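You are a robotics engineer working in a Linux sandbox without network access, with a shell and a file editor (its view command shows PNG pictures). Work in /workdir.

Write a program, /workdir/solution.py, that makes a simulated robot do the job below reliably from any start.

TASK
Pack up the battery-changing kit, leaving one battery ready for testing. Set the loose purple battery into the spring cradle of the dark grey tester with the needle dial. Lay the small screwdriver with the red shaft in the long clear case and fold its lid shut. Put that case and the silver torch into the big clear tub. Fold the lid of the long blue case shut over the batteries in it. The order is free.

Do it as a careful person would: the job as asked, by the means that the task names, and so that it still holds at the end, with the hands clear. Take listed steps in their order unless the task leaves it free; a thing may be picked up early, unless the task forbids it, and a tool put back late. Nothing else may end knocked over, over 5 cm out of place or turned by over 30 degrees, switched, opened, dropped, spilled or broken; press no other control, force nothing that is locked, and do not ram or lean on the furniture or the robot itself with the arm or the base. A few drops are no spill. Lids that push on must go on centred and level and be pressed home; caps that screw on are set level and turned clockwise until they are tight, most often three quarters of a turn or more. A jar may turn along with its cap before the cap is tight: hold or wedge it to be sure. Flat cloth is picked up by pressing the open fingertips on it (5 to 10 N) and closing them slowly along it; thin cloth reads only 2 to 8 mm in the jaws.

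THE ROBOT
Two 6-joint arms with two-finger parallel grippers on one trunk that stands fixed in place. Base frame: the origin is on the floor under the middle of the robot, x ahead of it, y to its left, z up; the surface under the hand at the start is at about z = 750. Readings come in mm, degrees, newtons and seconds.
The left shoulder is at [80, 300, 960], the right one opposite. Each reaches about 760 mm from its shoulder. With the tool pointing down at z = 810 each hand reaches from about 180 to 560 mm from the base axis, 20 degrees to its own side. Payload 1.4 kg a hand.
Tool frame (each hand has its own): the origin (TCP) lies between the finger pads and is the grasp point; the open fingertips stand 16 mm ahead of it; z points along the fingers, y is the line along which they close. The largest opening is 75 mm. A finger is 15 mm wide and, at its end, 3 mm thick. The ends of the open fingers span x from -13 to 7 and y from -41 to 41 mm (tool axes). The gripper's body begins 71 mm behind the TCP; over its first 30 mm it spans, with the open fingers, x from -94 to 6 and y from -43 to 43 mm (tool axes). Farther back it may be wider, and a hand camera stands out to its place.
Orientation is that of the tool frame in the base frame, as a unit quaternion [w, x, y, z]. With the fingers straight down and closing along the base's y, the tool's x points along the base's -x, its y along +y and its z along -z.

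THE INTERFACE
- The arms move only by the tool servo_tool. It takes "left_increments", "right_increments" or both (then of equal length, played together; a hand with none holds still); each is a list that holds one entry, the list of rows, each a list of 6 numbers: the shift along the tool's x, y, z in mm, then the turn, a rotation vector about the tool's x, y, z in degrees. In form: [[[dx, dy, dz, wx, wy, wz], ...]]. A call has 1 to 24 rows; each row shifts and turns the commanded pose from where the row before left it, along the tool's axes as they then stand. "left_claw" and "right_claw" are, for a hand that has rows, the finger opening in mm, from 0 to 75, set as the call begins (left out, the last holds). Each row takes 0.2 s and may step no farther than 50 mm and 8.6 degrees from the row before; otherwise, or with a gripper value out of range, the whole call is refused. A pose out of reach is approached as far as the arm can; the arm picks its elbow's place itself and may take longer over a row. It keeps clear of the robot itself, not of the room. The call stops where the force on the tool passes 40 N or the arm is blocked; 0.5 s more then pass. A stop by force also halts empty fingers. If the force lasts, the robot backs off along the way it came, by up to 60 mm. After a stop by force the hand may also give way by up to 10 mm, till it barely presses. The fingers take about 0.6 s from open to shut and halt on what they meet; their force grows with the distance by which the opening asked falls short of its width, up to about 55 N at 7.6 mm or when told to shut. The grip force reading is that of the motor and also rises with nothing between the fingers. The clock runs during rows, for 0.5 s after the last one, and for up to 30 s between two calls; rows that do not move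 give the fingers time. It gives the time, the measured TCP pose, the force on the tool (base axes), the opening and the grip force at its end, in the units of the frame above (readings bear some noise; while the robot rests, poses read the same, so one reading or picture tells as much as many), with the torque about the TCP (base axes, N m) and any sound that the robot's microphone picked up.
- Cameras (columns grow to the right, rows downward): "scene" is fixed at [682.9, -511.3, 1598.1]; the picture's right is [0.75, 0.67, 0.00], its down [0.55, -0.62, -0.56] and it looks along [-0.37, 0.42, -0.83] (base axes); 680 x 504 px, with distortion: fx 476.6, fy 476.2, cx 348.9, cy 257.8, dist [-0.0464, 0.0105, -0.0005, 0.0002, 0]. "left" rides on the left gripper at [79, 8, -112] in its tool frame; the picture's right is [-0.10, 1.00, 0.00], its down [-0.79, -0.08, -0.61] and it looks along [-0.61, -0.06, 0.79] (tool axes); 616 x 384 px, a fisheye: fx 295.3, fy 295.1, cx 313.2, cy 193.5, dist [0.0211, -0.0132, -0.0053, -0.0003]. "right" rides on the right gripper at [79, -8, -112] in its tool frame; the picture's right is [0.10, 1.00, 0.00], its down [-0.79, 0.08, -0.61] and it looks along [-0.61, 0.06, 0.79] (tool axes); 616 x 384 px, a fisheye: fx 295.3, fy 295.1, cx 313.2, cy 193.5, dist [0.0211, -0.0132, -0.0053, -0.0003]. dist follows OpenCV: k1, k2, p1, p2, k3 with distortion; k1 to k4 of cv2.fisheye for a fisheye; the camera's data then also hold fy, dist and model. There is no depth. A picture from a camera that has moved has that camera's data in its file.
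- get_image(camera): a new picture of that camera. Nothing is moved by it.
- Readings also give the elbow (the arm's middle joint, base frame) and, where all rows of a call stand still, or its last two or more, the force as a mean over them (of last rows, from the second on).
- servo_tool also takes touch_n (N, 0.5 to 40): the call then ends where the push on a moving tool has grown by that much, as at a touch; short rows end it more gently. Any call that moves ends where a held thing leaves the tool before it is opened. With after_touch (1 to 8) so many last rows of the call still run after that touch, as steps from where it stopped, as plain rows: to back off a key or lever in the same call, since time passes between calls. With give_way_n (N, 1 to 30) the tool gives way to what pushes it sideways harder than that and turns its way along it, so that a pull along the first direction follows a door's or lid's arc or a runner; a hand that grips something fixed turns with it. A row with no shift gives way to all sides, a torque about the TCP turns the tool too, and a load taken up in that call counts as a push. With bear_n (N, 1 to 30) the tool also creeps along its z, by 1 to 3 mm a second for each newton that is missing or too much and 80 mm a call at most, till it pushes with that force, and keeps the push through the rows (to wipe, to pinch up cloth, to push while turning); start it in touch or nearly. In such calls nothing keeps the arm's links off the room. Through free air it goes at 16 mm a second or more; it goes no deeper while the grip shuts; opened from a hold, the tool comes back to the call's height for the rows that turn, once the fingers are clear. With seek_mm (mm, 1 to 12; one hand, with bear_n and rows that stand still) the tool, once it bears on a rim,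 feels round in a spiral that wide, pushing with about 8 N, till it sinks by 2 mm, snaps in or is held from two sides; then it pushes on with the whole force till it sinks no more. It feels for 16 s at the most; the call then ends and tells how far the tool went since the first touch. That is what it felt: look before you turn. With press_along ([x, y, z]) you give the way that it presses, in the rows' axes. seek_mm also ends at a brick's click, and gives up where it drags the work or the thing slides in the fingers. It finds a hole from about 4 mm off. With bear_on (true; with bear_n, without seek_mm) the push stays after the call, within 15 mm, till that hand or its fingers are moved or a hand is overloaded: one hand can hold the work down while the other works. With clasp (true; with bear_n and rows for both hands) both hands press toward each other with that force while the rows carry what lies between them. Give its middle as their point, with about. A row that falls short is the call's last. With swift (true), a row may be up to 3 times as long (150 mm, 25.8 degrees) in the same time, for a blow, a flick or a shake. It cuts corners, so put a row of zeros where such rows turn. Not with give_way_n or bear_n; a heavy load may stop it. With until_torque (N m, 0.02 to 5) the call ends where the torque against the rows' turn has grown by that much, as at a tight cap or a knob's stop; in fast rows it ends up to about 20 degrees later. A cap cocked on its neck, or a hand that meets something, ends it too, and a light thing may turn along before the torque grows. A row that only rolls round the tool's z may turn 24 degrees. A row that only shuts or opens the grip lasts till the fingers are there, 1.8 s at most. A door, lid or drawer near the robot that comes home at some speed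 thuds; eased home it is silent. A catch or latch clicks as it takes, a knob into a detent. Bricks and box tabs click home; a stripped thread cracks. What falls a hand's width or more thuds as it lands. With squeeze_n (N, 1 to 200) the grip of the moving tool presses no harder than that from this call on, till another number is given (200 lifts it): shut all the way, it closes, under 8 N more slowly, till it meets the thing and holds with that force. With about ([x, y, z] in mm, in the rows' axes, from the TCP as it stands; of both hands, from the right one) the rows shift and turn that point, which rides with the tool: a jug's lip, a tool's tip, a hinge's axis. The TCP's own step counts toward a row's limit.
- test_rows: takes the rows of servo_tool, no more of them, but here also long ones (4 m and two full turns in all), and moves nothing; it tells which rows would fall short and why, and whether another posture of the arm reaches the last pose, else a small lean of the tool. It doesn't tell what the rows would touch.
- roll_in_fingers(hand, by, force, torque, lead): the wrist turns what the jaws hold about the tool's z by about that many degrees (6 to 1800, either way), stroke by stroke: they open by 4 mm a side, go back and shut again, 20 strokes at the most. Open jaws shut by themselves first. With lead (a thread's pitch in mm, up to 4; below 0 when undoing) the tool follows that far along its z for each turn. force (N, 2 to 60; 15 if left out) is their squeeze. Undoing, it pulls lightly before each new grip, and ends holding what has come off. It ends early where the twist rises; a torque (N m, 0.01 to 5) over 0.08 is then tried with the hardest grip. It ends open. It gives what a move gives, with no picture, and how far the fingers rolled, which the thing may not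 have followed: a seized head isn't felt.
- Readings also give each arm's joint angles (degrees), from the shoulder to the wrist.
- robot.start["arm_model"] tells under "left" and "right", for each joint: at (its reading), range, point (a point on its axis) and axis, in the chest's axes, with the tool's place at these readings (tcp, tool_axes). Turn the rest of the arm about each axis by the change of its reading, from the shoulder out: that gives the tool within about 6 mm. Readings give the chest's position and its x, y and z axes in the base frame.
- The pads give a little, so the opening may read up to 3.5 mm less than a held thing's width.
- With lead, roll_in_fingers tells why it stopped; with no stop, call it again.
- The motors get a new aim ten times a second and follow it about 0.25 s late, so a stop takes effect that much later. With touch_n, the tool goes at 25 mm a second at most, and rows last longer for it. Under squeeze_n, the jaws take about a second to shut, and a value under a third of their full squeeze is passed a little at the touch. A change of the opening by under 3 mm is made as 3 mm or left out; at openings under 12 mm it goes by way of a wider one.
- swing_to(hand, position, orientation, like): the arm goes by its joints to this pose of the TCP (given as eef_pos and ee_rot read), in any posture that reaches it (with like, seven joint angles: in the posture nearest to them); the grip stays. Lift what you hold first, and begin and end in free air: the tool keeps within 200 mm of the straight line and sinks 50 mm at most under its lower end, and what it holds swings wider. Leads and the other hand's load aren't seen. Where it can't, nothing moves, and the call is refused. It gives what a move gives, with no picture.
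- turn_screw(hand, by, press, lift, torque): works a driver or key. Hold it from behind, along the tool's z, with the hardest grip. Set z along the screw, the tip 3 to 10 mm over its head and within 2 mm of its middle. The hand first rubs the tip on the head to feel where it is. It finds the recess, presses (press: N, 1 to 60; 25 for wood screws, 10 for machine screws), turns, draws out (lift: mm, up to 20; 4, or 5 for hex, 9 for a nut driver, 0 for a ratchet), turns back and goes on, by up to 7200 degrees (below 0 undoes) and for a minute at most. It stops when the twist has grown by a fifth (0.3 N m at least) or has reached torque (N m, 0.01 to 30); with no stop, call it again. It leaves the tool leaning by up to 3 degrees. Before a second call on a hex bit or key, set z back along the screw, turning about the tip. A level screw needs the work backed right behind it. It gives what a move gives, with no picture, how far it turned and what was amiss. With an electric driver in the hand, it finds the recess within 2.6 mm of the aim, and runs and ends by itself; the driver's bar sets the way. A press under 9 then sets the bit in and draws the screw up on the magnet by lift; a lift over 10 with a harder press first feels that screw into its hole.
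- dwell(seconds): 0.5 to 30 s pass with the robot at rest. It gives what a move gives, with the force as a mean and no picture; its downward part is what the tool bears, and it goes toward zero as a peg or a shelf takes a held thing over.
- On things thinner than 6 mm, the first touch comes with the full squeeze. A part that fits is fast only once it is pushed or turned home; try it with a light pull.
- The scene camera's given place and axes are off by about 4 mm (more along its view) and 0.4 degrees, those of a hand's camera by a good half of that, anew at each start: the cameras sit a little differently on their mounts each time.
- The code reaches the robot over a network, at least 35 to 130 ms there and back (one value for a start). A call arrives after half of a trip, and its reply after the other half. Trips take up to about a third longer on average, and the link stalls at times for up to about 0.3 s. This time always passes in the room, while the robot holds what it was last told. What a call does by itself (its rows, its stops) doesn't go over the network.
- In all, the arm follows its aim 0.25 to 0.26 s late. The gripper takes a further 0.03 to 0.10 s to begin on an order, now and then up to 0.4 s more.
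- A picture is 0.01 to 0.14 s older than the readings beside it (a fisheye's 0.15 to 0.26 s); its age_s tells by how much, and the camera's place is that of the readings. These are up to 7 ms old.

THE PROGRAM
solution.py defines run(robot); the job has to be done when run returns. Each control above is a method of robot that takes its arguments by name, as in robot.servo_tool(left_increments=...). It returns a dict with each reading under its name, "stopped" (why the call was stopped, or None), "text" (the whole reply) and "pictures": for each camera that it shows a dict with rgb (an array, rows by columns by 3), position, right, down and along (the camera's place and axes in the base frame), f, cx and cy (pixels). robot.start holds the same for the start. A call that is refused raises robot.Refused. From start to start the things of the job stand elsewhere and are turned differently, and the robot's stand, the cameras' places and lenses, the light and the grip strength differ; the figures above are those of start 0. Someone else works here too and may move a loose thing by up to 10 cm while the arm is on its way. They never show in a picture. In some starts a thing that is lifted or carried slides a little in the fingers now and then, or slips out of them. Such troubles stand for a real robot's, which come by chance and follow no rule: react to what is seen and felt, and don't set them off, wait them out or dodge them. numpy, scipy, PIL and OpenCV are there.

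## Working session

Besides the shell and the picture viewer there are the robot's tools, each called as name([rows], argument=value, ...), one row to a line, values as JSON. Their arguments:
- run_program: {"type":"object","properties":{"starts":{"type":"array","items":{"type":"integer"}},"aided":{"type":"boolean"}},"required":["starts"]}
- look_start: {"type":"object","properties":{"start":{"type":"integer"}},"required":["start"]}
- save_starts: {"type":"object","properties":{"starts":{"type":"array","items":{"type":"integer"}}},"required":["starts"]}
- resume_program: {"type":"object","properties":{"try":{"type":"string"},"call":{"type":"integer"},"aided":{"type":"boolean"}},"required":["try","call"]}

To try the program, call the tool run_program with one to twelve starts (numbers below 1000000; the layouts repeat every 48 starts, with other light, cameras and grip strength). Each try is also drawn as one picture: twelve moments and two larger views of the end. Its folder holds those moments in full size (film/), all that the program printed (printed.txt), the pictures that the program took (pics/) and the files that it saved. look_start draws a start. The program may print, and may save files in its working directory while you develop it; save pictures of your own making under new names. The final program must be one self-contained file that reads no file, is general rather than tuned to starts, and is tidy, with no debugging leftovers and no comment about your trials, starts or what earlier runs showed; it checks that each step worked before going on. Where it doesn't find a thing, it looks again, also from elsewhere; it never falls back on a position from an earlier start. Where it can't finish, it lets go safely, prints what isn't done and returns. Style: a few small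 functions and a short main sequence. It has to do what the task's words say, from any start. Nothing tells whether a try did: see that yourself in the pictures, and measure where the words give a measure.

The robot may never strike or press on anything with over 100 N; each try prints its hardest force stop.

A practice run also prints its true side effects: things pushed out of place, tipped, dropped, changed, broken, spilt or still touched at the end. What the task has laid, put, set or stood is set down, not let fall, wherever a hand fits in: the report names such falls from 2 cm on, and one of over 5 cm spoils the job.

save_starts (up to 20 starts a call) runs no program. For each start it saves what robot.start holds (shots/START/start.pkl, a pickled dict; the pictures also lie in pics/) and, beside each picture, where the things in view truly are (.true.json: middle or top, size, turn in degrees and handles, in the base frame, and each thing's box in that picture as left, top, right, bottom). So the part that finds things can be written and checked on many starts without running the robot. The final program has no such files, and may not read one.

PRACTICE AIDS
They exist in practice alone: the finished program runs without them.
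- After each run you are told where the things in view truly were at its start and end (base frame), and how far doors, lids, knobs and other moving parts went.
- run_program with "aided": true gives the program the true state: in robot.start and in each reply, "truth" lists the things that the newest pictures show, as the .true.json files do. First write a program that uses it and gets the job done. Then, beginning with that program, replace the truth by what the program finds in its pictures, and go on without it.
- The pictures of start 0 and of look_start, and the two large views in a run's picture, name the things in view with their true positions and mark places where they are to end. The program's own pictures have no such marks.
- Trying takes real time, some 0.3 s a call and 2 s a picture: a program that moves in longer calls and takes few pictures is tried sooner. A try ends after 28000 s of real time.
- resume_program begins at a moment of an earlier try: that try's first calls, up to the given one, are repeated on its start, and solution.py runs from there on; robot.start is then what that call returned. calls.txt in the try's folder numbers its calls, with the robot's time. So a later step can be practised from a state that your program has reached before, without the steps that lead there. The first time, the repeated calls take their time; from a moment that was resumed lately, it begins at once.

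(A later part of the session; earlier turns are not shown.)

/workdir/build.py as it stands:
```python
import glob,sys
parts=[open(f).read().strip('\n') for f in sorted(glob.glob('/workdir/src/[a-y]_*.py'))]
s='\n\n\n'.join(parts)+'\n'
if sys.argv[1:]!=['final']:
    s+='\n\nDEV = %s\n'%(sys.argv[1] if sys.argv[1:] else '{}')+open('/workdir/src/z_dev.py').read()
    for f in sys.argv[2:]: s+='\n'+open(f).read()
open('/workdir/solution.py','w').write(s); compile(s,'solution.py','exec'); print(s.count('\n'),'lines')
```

run_program(starts=[190,184], aided=true)

```text
start 190: the program ran to its end; ended at 363 s after 254 calls; force stops 0; side effects: none; picture: runs/059_start190/film.png
truly, at the start (base frame, mm): doubtful battery middle [449.0, 289.0, 757.0], turned -167.0 degrees; tester cradle top [554.0, 153.0, 760.0], turned -90.0 degrees; small screwdriver middle [271.0, 300.0, 757.0], turned -145.0 degrees; clear case top [400.0, 186.0, 754.0], turned 0.0 degrees; clear case lid middle [400.0, 229.0, 804.0], turned to 95.0 degrees (shut 0.0, open 95.0); clear case middle [400.0, 186.0, 759.0], turned 0.0 degrees; clear plastic tub middle [510.0, -52.0, 808.0], turned 81.0 degrees; torch middle [304.0, -108.0, 772.0], turned -84.0 degrees; blue case lid middle [433.0, -334.0, 808.0], turned to 90.0 degrees (shut 0.0, open 95.0); new battery middle [403.0, -276.0, 761.0], turned 94.0 degrees; new battery middle [386.0, -270.0, 761.0], turned -91.0 degrees; new battery middle [370.0, -268.0, 761.0], turned -88.0 degrees; blue case middle [390.0, -334.0, 760.0], turned -90.0 degrees; tester cradle spring middle [554.0, 178.0, 767.0], slid to -0.0 (shut 0.0, open 6.0); test button middle [578.0, 156.0, 773.0], slid to -0.0 (shut 0.0, open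 3.0); battery tester middle [590.0, 156.0, 764.0], turned -90.0 degrees
truly, at the end (base frame, mm): doubtful battery middle [560.0, 143.0, 767.0], turned -86.0 degrees; tester cradle top [558.0, 143.0, 760.0], turned -86.0 degrees; small screwdriver middle [601.0, -71.0, 771.0], turned -102.0 degrees; clear case top [622.0, -90.0, 774.0], turned 78.0 degrees; clear case lid middle [615.0, -88.0, 793.0], turned to -0.0 degrees (shut 0.0, open 95.0); clear case middle [620.0, -90.0, 779.0], turned 78.0 degrees; clear plastic tub middle [597.0, -85.0, 808.0], turned 78.0 degrees; torch middle [550.0, -88.0, 776.0], turned -103.0 degrees; blue case lid middle [389.0, -334.0, 775.0], turned to -0.0 degrees (shut 0.0, open 95.0); blue case middle [390.0, -334.0, 760.0], turned -90.0 degrees; yellow duster middle [473.0, -742.0, 751.0], its own corners [[363.0, -649.0, 751.0], [378.0, -846.0, 752.0], [576.0, -831.0, 752.0], [561.0, -635.0, 752.0]], 100% lying open; new battery middle [370.0, -268.0, 761.0], turned -88.0 degrees; new battery middle [386.0, -270.0, 761.0], turned -91.0 degrees; new battery middle [403.0, -276.0, 761.0], turned 94.0 degrees; remote control middle [562.0, 590.0, 763.0], turned -86.0 degrees; notebook middle [580.0, -480.0, 756.0], turned -6.0 degrees
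truly, parts that move: clear case lid turns from 0 (shut) to 95 (open) degrees: 95 at the start, -0 to 95 on the way, -0 at the end; blue case lid turns from 0 (shut) to 95 (open) degrees: 90 at the start, -0 to 90 on the way, -0 at the end; tester cradle spring slides from 0 (shut) to 6 (open) mm: -0 at the start, -0 to 3.6 on the way, 2.8 at the end; test button slides from 0 (shut) to 3 (open) mm: -0 at the start, -0 to -0 on the way, -0 at the end; reverse button slides from 0 (shut) to 2 (open) mm: -0 at the start, -0 to -0 on the way, -0 at the end; forward button slides from 0 (shut) to 2 (open) mm: -0 at the start, -0 to -0 on the way, -0 at the end; pink case lid turns from 0 (shut) to 95 (open) degrees: -0 at the start, -0 to -0 on the way, -0 at the end; tester needle turns from -50 (shut) to 50 (open) degrees: -50 at the start, -50 to -50 on the way, -50 at the end
stow_case: the tub is not where it was

start 184: the program ran to its end; ended at 394 s after 278 calls; force stops 0; side effects: none; picture: runs/059_start184/film.png
truly, at the start (base frame, mm): doubtful battery middle [645.0, 272.0, 757.0], turned 160.0 degrees; tester cradle top [654.0, 138.0, 760.0], turned -90.0 degrees; small screwdriver middle [336.0, 139.0, 757.0], turned -98.0 degrees; clear case top [483.0, 171.0, 754.0], turned -14.0 degrees; clear case lid middle [493.0, 213.0, 804.0], turned to 95.0 degrees (shut 0.0, open 95.0); clear case middle [483.0, 171.0, 759.0], turned -14.0 degrees; clear plastic tub middle [530.0, -63.0, 808.0], turned -85.0 degrees; torch middle [340.0, -139.0, 772.0], turned -90.0 degrees; blue case lid middle [533.0, -349.0, 808.0], turned to 90.0 degrees (shut 0.0, open 95.0); new battery middle [470.0, -283.0, 761.0], turned -88.0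 degrees; new battery middle [486.0, -285.0, 761.0], turned -91.0 degrees; new battery middle [503.0, -291.0, 761.0], turned 94.0 degrees; blue case middle [490.0, -349.0, 760.0], turned -90.0 degrees; test button middle [678.0, 141.0, 773.0], slid to -0.0 (shut 0.0, open 3.0); notebook middle [680.0, -480.0, 756.0], turned -6.0 degrees; battery tester middle [690.0, 141.0, 764.0], turned -90.0 degrees
truly, at the end (base frame, mm): doubtful battery middle [656.0, 131.0, 767.0], turned -89.0 degrees; tester cradle top [655.0, 131.0, 760.0], turned -89.0 degrees; small screwdriver middle [550.0, -63.0, 771.0], turned 94.0 degrees; clear case top [543.0, -64.0, 763.0], turned 94.0 degrees; clear case lid middle [542.0, -63.0, 784.0], turned to -0.0 degrees (shut 0.0, open 95.0); clear case middle [543.0, -63.0, 769.0], turned 94.0 degrees; clear plastic tub middle [530.0, -63.0, 808.0], turned -85.0 degrees; torch middle [470.0, -74.0, 776.0], turned 94.0 degrees; blue case lid middle [489.0, -349.0, 775.0], turned to -0.0 degrees (shut 0.0, open 95.0); blue case middle [490.0, -349.0, 760.0], turned -90.0 degrees; new battery middle [470.0, -283.0, 761.0], turned -88.0 degrees
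truly, parts that move: clear case lid turns from 0 (shut) to 95 (open) degrees: 95 at the start, -0 to 95 on the way, -0 at the end; blue case lid turns from 0 (shut) to 95 (open) degrees: 90 at the start, -0 to 90 on the way, -0 at the end; test button slides from 0 (shut) to 3 (open) mm: -0 at the start, -0 to -0 on the way, -0 at the end; reverse button slides from 0 (shut) to 2 (open) mm: -0 at the start, -0 to -0 on the way, -0 at the end; forward button slides from 0 (shut) to 2 (open) mm: -0 at the start, -0 to -0 on the way, -0 at the end; tester cradle spring slides from 0 (shut) to 6 (open) mm: -0 at the start, -0 to 3.6 on the way, 2.8 at the end; tester needle turns from -50 (shut) to 50 (open) degrees: -50 at the start, -50 to -50 on the way, -50 at the end; pink case lid turns from 0 (shut) to 95 (open) degrees: -0 at the start, -0 to -0 on the way, -0 at the end
```

View /workdir/runs/059_start190/film.png

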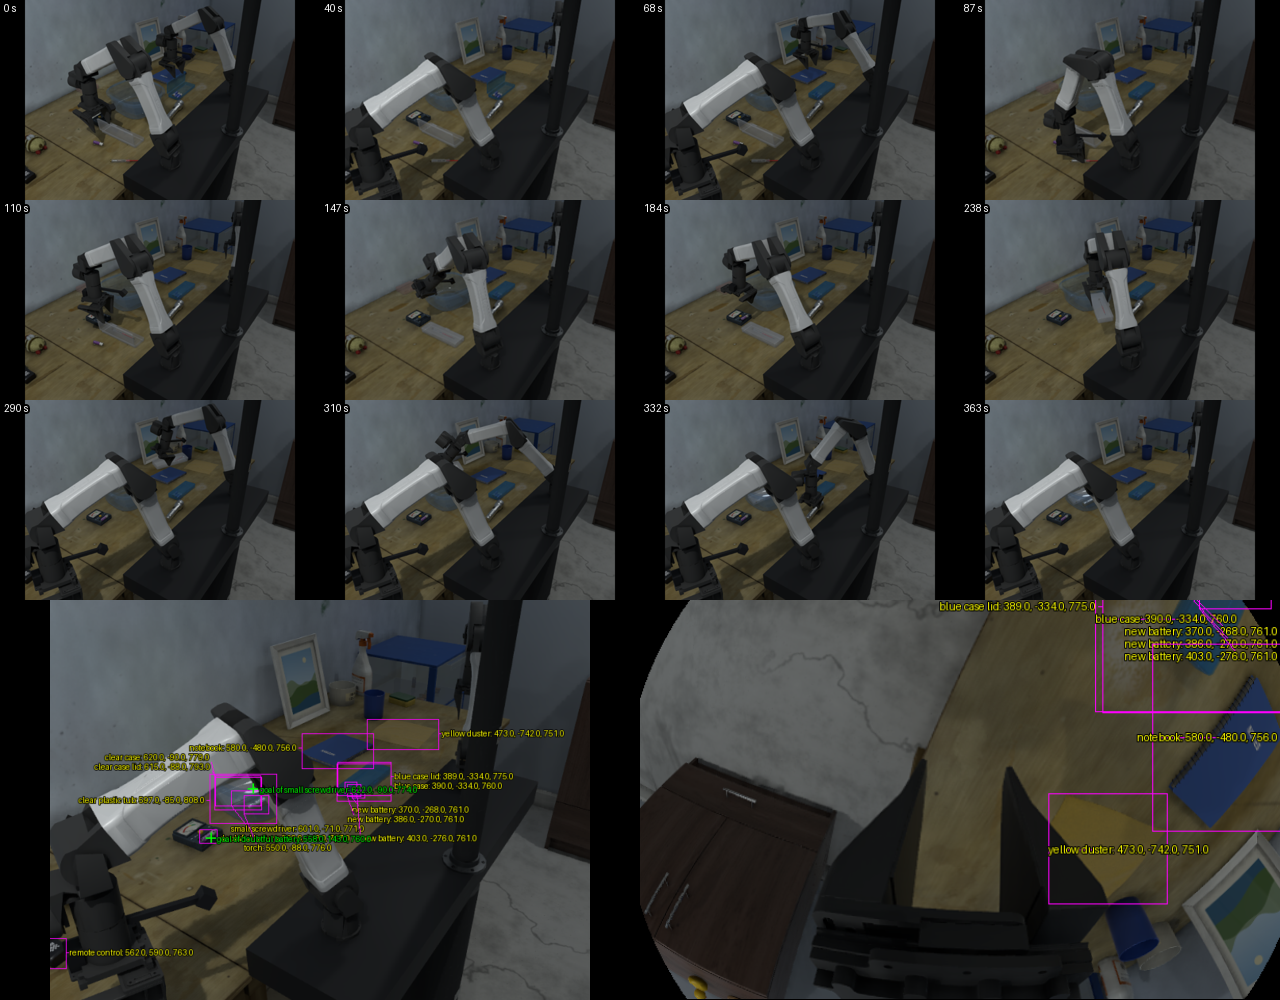

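```bash
cd /workdir && awk '/== stow_case/,0' runs/059_start190/log.txt | cut -c1-230 | head -120
```

```text
== stow_case t 211.7 call 151
 approach left clear case holding None cost 0.0 goal (428.1 184.3 772.0) x [-100.     0.3    0. ] z [   0.    0. -100.]
  #152 t221.4 l (428.0 183.9 905.2) z [  -0.4    0.7 -100. ] F [4.6 0.2 1.1] gap 75.0 0.1 
  #153 t222.2 l (427.7 184.0 904.5) z [  -0.8    0.8 -100. ] F [-1.9  0.1 -0.8] gap 75.0 0.1 
   look 51 (#154) own [-0.03, -0.16, 0.13, -0.06, 0.01, 0.01] matches 275 0.2s
   scene 52
   search ['CLEAR_SHUT'] (401.9 183.7 750.0) yaw -0.1 agree 0.90 moved [-0.2 -0.7  0.1] 0.0s
  #156 t223.6 l (427.7 184.0 904.6) z [  -0.8    0.8 -100. ] F [-2.2  0.8 -1. ] gap 75.0 0.0 
  #157 t225.9 l (425.5 184.0 800.2) z [  -0.7    0.  -100. ] F [-4.2  1.   1.7] gap 75.0 0.0 
   look 53 (#158) own [-0.12, -0.32, -0.02, 0.03, 0.07, -0.09] matches 203 0.2s
   scene 54
   search ['CLEAR_SHUT'] (403.5 183.5 750.0) yaw -0.3 agree 0.90 moved [ 1.6 -0.2 -0.2] 0.0s
  #160 t227.3 l (427.8 183.8 802.6) z [  -0.3    0.1 -100. ] F [-8.7  0.8  0.5] gap 75.0 0.0 
  #161 t228.1 l (430.5 183.2 805.1) z [   0.3   -0.1 -100. ] F [ 1.5 -1.7 -0.1] gap 75.0 0.1 
   settled [ 1.1 -0.2  1.1 -0.1 -0.2 -0. ] lag [-0.3  0.7 -0.6  0.5  0.1  0.2]
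  #162 t229.8 l (428.6 184.0 772.5) z [  -0.3    0.1 -100. ] F [-2.2 -0.4  2. ] gap 75.0 0.0 
   settled [-0.8  0.6  0.5  0.1  0.2  0.2] lag [-0.1  0.8  0.2 -0.4  0.2  0.2]
  #163 t230.8 l (428.9 184.0 772.6) z [  -0.1    0.  -100. ] F [ 1.  -0.1  0.2] gap 75.0 0.0 
  #164 t232.1 l (428.8 183.9 772.7) z [  -0.3    0.  -100. ] F [-0.3 -0.5  0.2] gap 67.6 30.2 
 approach left None holding clear case cost 0.0 goal (354.4 103.7 772.7) x [-76.6  64.3   0.3] z [  -0.2    0.2 -100. ]
  #165 t234.2 l (428.9 184.6 906.0) z [  -0.2    0.  -100. ] F [-4.8  0.3 -4. ] gap 67.6 30.1 screwdriver>403,178,894,-180/14 | case>401,186,893,0/19 | inhand [-2.6  1.2  0.2] yaw 0 span 19/26
  #166 t236.6 l (355.9 103.1 913.0) z [  -0.1   -0.5 -100. ] F [ 4.5 -3.2 -0.1] gap 67.6 30.1 screwdriver>331,115,901,141/15 | case>334,121,899,-39/20 | inhand [-3.  -0.2 -0.6] yaw 1 span 20/27
  #167 t237.5 l (355.7 103.7 912.8) z [  -0.3   -0.2 -100. ] F [-1.8  2.1 -1.2] gap 67.6 30.3 inhand [-3.   0.2 -0.5] yaw -0 span 20/27
   look 55 (#168) own [0.06, -0.0, 0.02, -0.03, 0.0, -0.0] matches 391 0.2s
   scene 56
  #170 t240.3 l (354.4 102.0 805.1) z [  -0.1   -0.1 -100. ] F [1.2 0.9 1.2] gap 67.6 30.2 screwdriver>329,113,793,141/14 | case>332,120,792,-39/20 | inhand [-3.4 -0.6  0.2] yaw 1 span 20/26
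   settled [-0.  -1.7  0.3 -0.1 -0.   0.1] lag [ 0.2  0.4  0.4 -0.1  0.5  0. ]
  #171 t242.0 l (352.7 104.8 773.0) z [  -0.4    0.1 -100. ] F [-3.5  1.3  2. ] gap 67.6 30.0 screwdriver>327,116,761,140/14 | case>330,123,760,-40/20 | inhand [-3.7 -0.9  0.1] yaw 0 span 20/26
  #172 t242.8 l (353.1 104.8 773.3) z [  -0.5    0.7 -100. ] F [-4.4  2.2  0.9] gap 67.6 30.7 inhand [-3.2 -0.2 -0.3] yaw -0 span 20/27
   settled [-1.3  1.1  0.6  0.3  0.2  0.1] lag [-0.4  0.9 -0.5  0.1  0.4  0.2]
  #173 t243.8 l (353.9 103.9 773.7) z [  -0.3    0.3 -100. ] F [-0.6  0.6 -0.1] gap 67.6 29.9 case>332,122,760,-40/20
  #174 t244.7 l (353.6 104.1 773.6) z [  -0.5    0.4 -100. ] F [ 1.4 -0.5 -0.7] gap 75.0 0.1 
  #175 t247.4 l (354.9 105.6 909.9) z [  -0.8    0.6 -100. ] F [-0.3  0.1 -1.4] gap 75.0 0.1 
   look 57 (#176) own [-0.16, -0.09, -0.11, -0.02, 0.01, 0.01] matches 481 0.3s
 approach right clear case holding None cost 0.0 goal (352.4 105.3 771.9) x [-75.5  62.7 -19.1] z [ 14.7 -12.2 -98.2]
  #177 t252.8 l (180.0 601.3 929.8) z [   1.4    2.8 -100. ] F [2.2 4.4 1.3] gap 75.0 0.0 
  #178 t258.2 r (339.0 73.0 907.6) z [ 13.6 -12.9 -98.2] F [-5.3 -7.4 -2.9] gap 75.0 0.0 
  #179 t259.5 r (329.1 83.4 907.5) z [ 14.  -12.4 -98.2] F [-1.8 -5.9 -1.8] gap 75.0 0.0 
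  #180 t260.3 r (329.5 83.5 907.4) z [ 14.2 -12.3 -98.2] F [-0.6 -1.6 -0.5] gap 75.0 0.1 
   look 58 (#181) own [-0.01, 0.11, -0.02, -0.04, -0.01, -0.04] matches 439 0.3s
   scene 59
   search ['TUB'] (597.1 -86.0 750.0) yaw 78.8 agree 0.26 moved [-1.5 -0.1  0.2] 0.2s
   search ['CLEAR_SHUT'] (333.5 121.8 750.0) yaw -40.0 agree 0.97 moved [-0.   0.8 -0.3] 0.0s
  #183 t262.2 r (329.4 83.8 907.1) z [ 14.2 -12.4 -98.2] F [0.6 0.7 0.6] gap 75.0 0.1 
  #184 t263.1 r (329.4 83.8 907.1) z [ 14.2 -12.4 -98.2] F [ 0.1 -0.2 -0.2] gap 75.0 0.1 
  #185 t265.3 r (347.5 110.1 803.3) z [ 14.8 -12.4 -98.1] F [-3.3 -7.  -0.1] gap 75.0 0.1 
   look 60 (#186) own [0.22, -0.24, 0.09, -0.01, -0.0, 0.02] matches 177 0.2s
   scene 61
   search ['CLEAR_SHUT'] (333.8 121.4 750.0) yaw -40.6 agree 0.93 moved [ 0.3 -0.3 -0.5] 0.0s
   settled [-0.4 -0.   0.  -0.  -0.2  0.5] lag [ 0.3  0.9 -0.7 -0.1  0.2  0.2]
  #188 t267.5 r (351.6 105.0 771.7) z [ 14.3 -12.2 -98.2] F [-1.6 -0.1  2.4] gap 75.0 0.0 
   settled [-0.8 -0.5 -0.1  0.1  0.1  0.2] lag [-0.3  1.1 -0.2  0.1 -0.2 -0.1]
  #189 t268.6 r (351.2 104.5 771.7) z [ 14.2 -12.4 -98.2] F [-0.2  0.5 -0.3] gap 75.0 0.1 
  #190 t269.8 r (351.5 104.7 771.7) z [ 14.4 -12.3 -98.2] F [ 1.   1.5 -0.2] gap 67.6 29.5 
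 approach right tub holding clear case cost 14.1 goal (623.6 -66.1 791.7) x [-11.  -98.  -16.8] z [ 47.4   9.7 -87.5]
  #191 t271.9 r (331.0 83.4 904.8) z [ 14.7 -12.  -98.2] F [-2.4 -3.5 -4.4] gap 67.6 29.3 screwdriver>307,93,893,141/14 | case>310,100,892,-39/20 | inhand [-2.5 -0.7 -0.6] yaw 1 span 20/26
  #192 t276.7 r (607.7 -68.9 937.5) z [ 62.9  16.4 -76. ] F [-2.1 -0.6  0.1] gap 67.4 29.9 screwdriver>596,-123,919,-89/24 | case>610,-91,927,80/80 | inhand [ 1.9 -0.3  1.9] yaw 1 span 80/85
  #193 t277.6 r (607.5 -69.4 938.2) z [ 62.8  16.1 -76.1] F [-6.1 -4.6 -2.7] gap 67.4 28.9 inhand [2.4 0.  1.2] yaw 1 span 80/85
   look 62 (#194) own [0.01, 0.27, 0.06, 0.0, -0.02, -0.01] matches 74 0.2s
   scene 63
   search ['TESTER'] (560.6 125.7 750.0) yaw -85.4 agree 0.23 moved [  1.5 -16.1   0.7] 0.3s
   search ['TUB'] (597.7 -86.1 750.0) yaw 77.9 agree 0.20 moved [-0.9 -0.2 -0.7] 0.2s
  #196 t280.7 r (609.5 -69.0 822.7) z [ 48.4  10.3 -86.9] F [-7.4 -4.5  0.5] gap 67.4 29.8 screwdriver>595,-125,810,-89/33 | case>610,-92,813,79/50 | inhand [ 1.8 -0.   1.4] yaw 0 span 50/56
   look 64 (#197) own [0.0, 0.0, 0.0, 0.0, 0.0, 0.0] matches 0 0.1s
   scene 65
   search ['TUB'] (0.0 0.0 0.0) yaw 0.0 agree 0.00 moved [-598.6   85.9  -78.6] 0.2s
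!! stow_case: the tub is not where it was
  #199 t284.0 r (607.6 -71.0 934.6) z [ 63.1  15.5 -76. ] F [ 1.8  0.3 -0.9] gap 67.4 29.5 screwdriver>596,-125,914,-89/25 | case>610,-93,922,79/79 | inhand [1.9 1.  0. ] yaw -0 span 79/84
  #200 t286.8 r (456.8 -166.1 946.2) z [ 14.  -10.7 -98.4] F [-0.8 -0.5 -2.7] gap 67.6 29.8 screwdriver>402,-194,942,-131/40 | case>435,-181,937,35/59 | inhand [-0.6  2.5 -0.4] yaw -0 span 59/66
   look 66 (#201) own [-0.3, -0.2, -0.33, 0.01, 0.11, 0.02] matches 304 0.2s
  #202 t289.4 r (493.5 -322.8 935.0) z [ 25.5   2.7 -96.7] F [4.8 0.7 0.6] gap 67.6 30.0 screwdriver>461,-373,925,-102/31 | case>484,-345,924,64/44 | inhand [ 0.8  1.4 -0.2] yaw 0 span 44/52
   look 67 (#203) own [0.19, 0.15, -0.29, -0.02, 0.0, -0.04] matches 255 0.2s
   scene 68
   search ['TUB'] (597.2 -86.3 750.0) yaw 78.3 agree 0.20 moved [-1.5 -0.5 -0.3] 0.4s
  #205 t293.7 r (235.1 -46.9 968.4) z [-23.7   3.5 -97.1] F [ 3.7  3.  -0.1] gap 67.6 29.7 screwdriver>243,-61,952,-148/66 | case>208,-55,966,21/108 | inhand [-0.7  0.5 -1.3] yaw -0 span 108/114
   look 69 (#206) own [0.3, 0.14, 0.06, -0.01, -0.04, 0.06] matches 180 0.2s
   scene 70
   search ['TUB'] (597.5 -86.3 750.0) yaw 78.0 agree 0.62 moved [-1.1 -0.4 -0.6] 0.4s
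  #208 t297.9 r (322.6 -368.7 959.0) z [-11.9  18.8 -97.5] F [ 2.9 -0.2 -0.6] gap 67.6 30.3 screwdriver>318,-384,943,164/64 | case>299,-354,956,-26/104 | inhand [-0.2  0.9 -1.2] yaw 1 span 104/111
   look 71 (#209) own [0.38, -0.05, -0.25, 0.03, -0.06, -0.04] matches 298 0.2s
   scene 72
   search ['TUB'] (598.2 -86.5 750.0) yaw 78.1 agree 0.95 moved [-0.5 -0.6 -0.5] 0.1s
 approach right tub holding clear case cost 16.6 goal (623.2 -66.9 791.7) x [-11.8 -97.9 -16.8] z [ 47.5   9.3 -87.5]
  #211 t308.7 r (608.7 -70.6 938.8) z [ 63.6  15.2 -75.6] F [-6.4 -3.8 -1.1] gap 67.4 29.4 screwdriver>594,-73,916,-101/35 | case>611,-93,928,79/79 | inhand [ 1.8 -0.2  1.5] yaw 0 span 79/85
  #212 t309.6 r (608.7 -70.6 939.7) z [ 63.6  15.3 -75.6] F [ 0.  -1.2 -1.2] gap 67.4 29.6 inhand [1.6 0.4 0.7] yaw 0 span 79/85
   look 73 (#213) own [0.21, 0.15, 0.12, 0.07, -0.03, -0.06] matches 86 0.2s
   scene 74
   search ['TESTER'] (560.2 126.3 750.0) yaw -86.3 agree 0.24 moved [  1.2 -15.6  -0.3] 0.3s
   search ['TUB'] (596.9 -87.9 750.0) yaw 77.1 agree 0.20 moved [-1.3 -1.4 -1.1] 0.2s
  #215 t313.0 r (608.9 -69.7 822.9) z [ 48.3   9.5 -87. ] F [-6.8 -3.8 -0.7] gap 67.4 29.6 screwdriver>590,-74,803,-101/20 | case>609,-93,813,79/49 | inhand [1.5 0.2 1.2] yaw 1 span 49/55
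   look 75 (#216) own [0.0, 0.0, 0.0, 0.0, 0.0, 0.0] matches 0 0.1s
   scene 76
   search ['TUB'] (0.0 0.0 0.0) yaw 0.0 agree 0.00 moved [-598.2   86.5  -78.1] 0.2s
  #218 t314.5 r (608.3 -70.5 819.2) z [ 47.7   9.4 -87.4] F [-5.3 -2.3  0. ] gap 67.4 30.1 screwdriver>589,-75,799,-101/19 | case>608,-93,809,79/48 | inhand [2.2 0.8 1.1] yaw 1 span 48/54
   settled [ 0.3 -0.6 -0.5  0.  -0.1  0. ] lag [-0.1  0.8 -1.2  0.7  0.   0.1]
  #219 t316.0 r (622.5 -67.2 791.5) z [ 47.6   9.2 -87.5] F [-12.9  -7.3   0.7] gap 67.4 29.5 screwdriver>603,-71,772,-101/19 | case>622,-89,782,79/49 | inhand [2.8 0.8 1.8] yaw 1 span 49/54
   settled [-0.8 -0.2 -0.2 -0.1 -0.1  0.1] lag [-0.4  1.2 -1.8  0.9 -0.1 -0.5]
  #220 t317.1 r (622.8 -67.0 792.1) z [ 47.6   9.2 -87.5] F [2.2 0.5 0.1] gap 67.4 29.2 
  #221 t318.1 r (621.3 -67.7 789.4) z [ 47.2   9.1 -87.7] F [-1.8 -1.6 -0.4] gap 75.0 0.0 screwdriver>603,-71,770,-101/19 | case>622,-89,780,79/48
  #222 t320.8 r (607.5 -70.4 933.4) z [ 62.9  15.5 -76.2] F [4.3 2.7 1.2] gap 75.0 0.1 screwdriver>601,-71,771,-102/19 | case>620,-90,779,78/47
   look 77 (#223) own [0.23, 0.0, -0.02, 0.02, -0.06, -0.02] matches 92 0.2s
== state stow_torch at call 223
== stow_torch t 320.8 call 223
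 approach right torch holding None cost 0.0 goal (305.8 -113.3 770.0) x [  9.9 -99.5   0. ] z [   0.    0. -100.]
  #224 t325.6 r (301.6 -113.5 907.1) z [  -0.     0.2 -100. ] F [3.5 1.6 0.2] gap 75.0 0.2 
  #225 t326.4 r (301.6 -113.5 906.8) z [  -0.1    0.1 -100. ] F [ 0.5 -0.2 -0.3] gap 75.0 0.1 
   look 78 (#226) own [-0.2, -0.09, -0.21, -0.04, 0.08, 0.08] matches 171 0.2s
   scene 79
   search ['TORCH'] (304.9 -108.9 750.0) yaw -83.5 agree 0.55 moved [-0.5 -0.5  0.8] 0.3s
  #228 t328.9 r (301.0 -113.4 906.5) z [  -0.2    0.  -100. ] F [0.3 0.8 0.4] gap 45.8 0.2 
  #229 t331.1 r (305.4 -114.9 800.8) z [  -0.    -0.1 -100. ] F [ 0.3 -0.1  2.4] gap 45.8 0.1 
   look 80 (#230) own [-0.23, -0.05, -0.38, -0.06, 0.02, 0.12] matches 126 0.2s
   scene 81
   search ['TORCH'] (305.5 -108.5 750.0) yaw -84.0 agree 0.44 moved [ 0.7  0.4 -0.5] 0.3s
  #232 t332.8 r (305.3 -114.6 801.7) z [  -0.2   -0.5 -100. ] F [-1.9 -1.8 -0.5] gap 45.8 0.1 
   settled [-0.7 -1.2 -0.3 -0.3  0.1  0.3] lag [-0.3  0.3 -0.4  0.1 -0.3  0.6]
  #233 t334.2 r (304.9 -113.7 768.0) z [  -0.6    0.2 -100. ] F [0.7 1.8 2.2] gap 45.8 0.0 
  #234 t335.1 r (305.5 -114.4 768.9) z [  -0.2   -0.4 -100. ] F [ 3.3  3.7 -3. ] gap 45.8 0.0 
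  #235 t335.9 r (305.9 -113.5 770.3) z [  -0.2    0.1 -100. ] F [ 1.3  2.5 -1.8] gap 45.8 0.1 
   settled [-0.2 -0.1  0.3  0.   0.1  0. ] lag [ 0.3 -0.7 -0.3  0.2  0.1 -0.2]
```

```bash
cd /workdir && python3 build.py final && cp solution.py final_v3.py && rm -rf src_v12 && cp -r src src_v12 && awk 'length>130' solution.py | wc -l
```

```text
1863 lines
0
```

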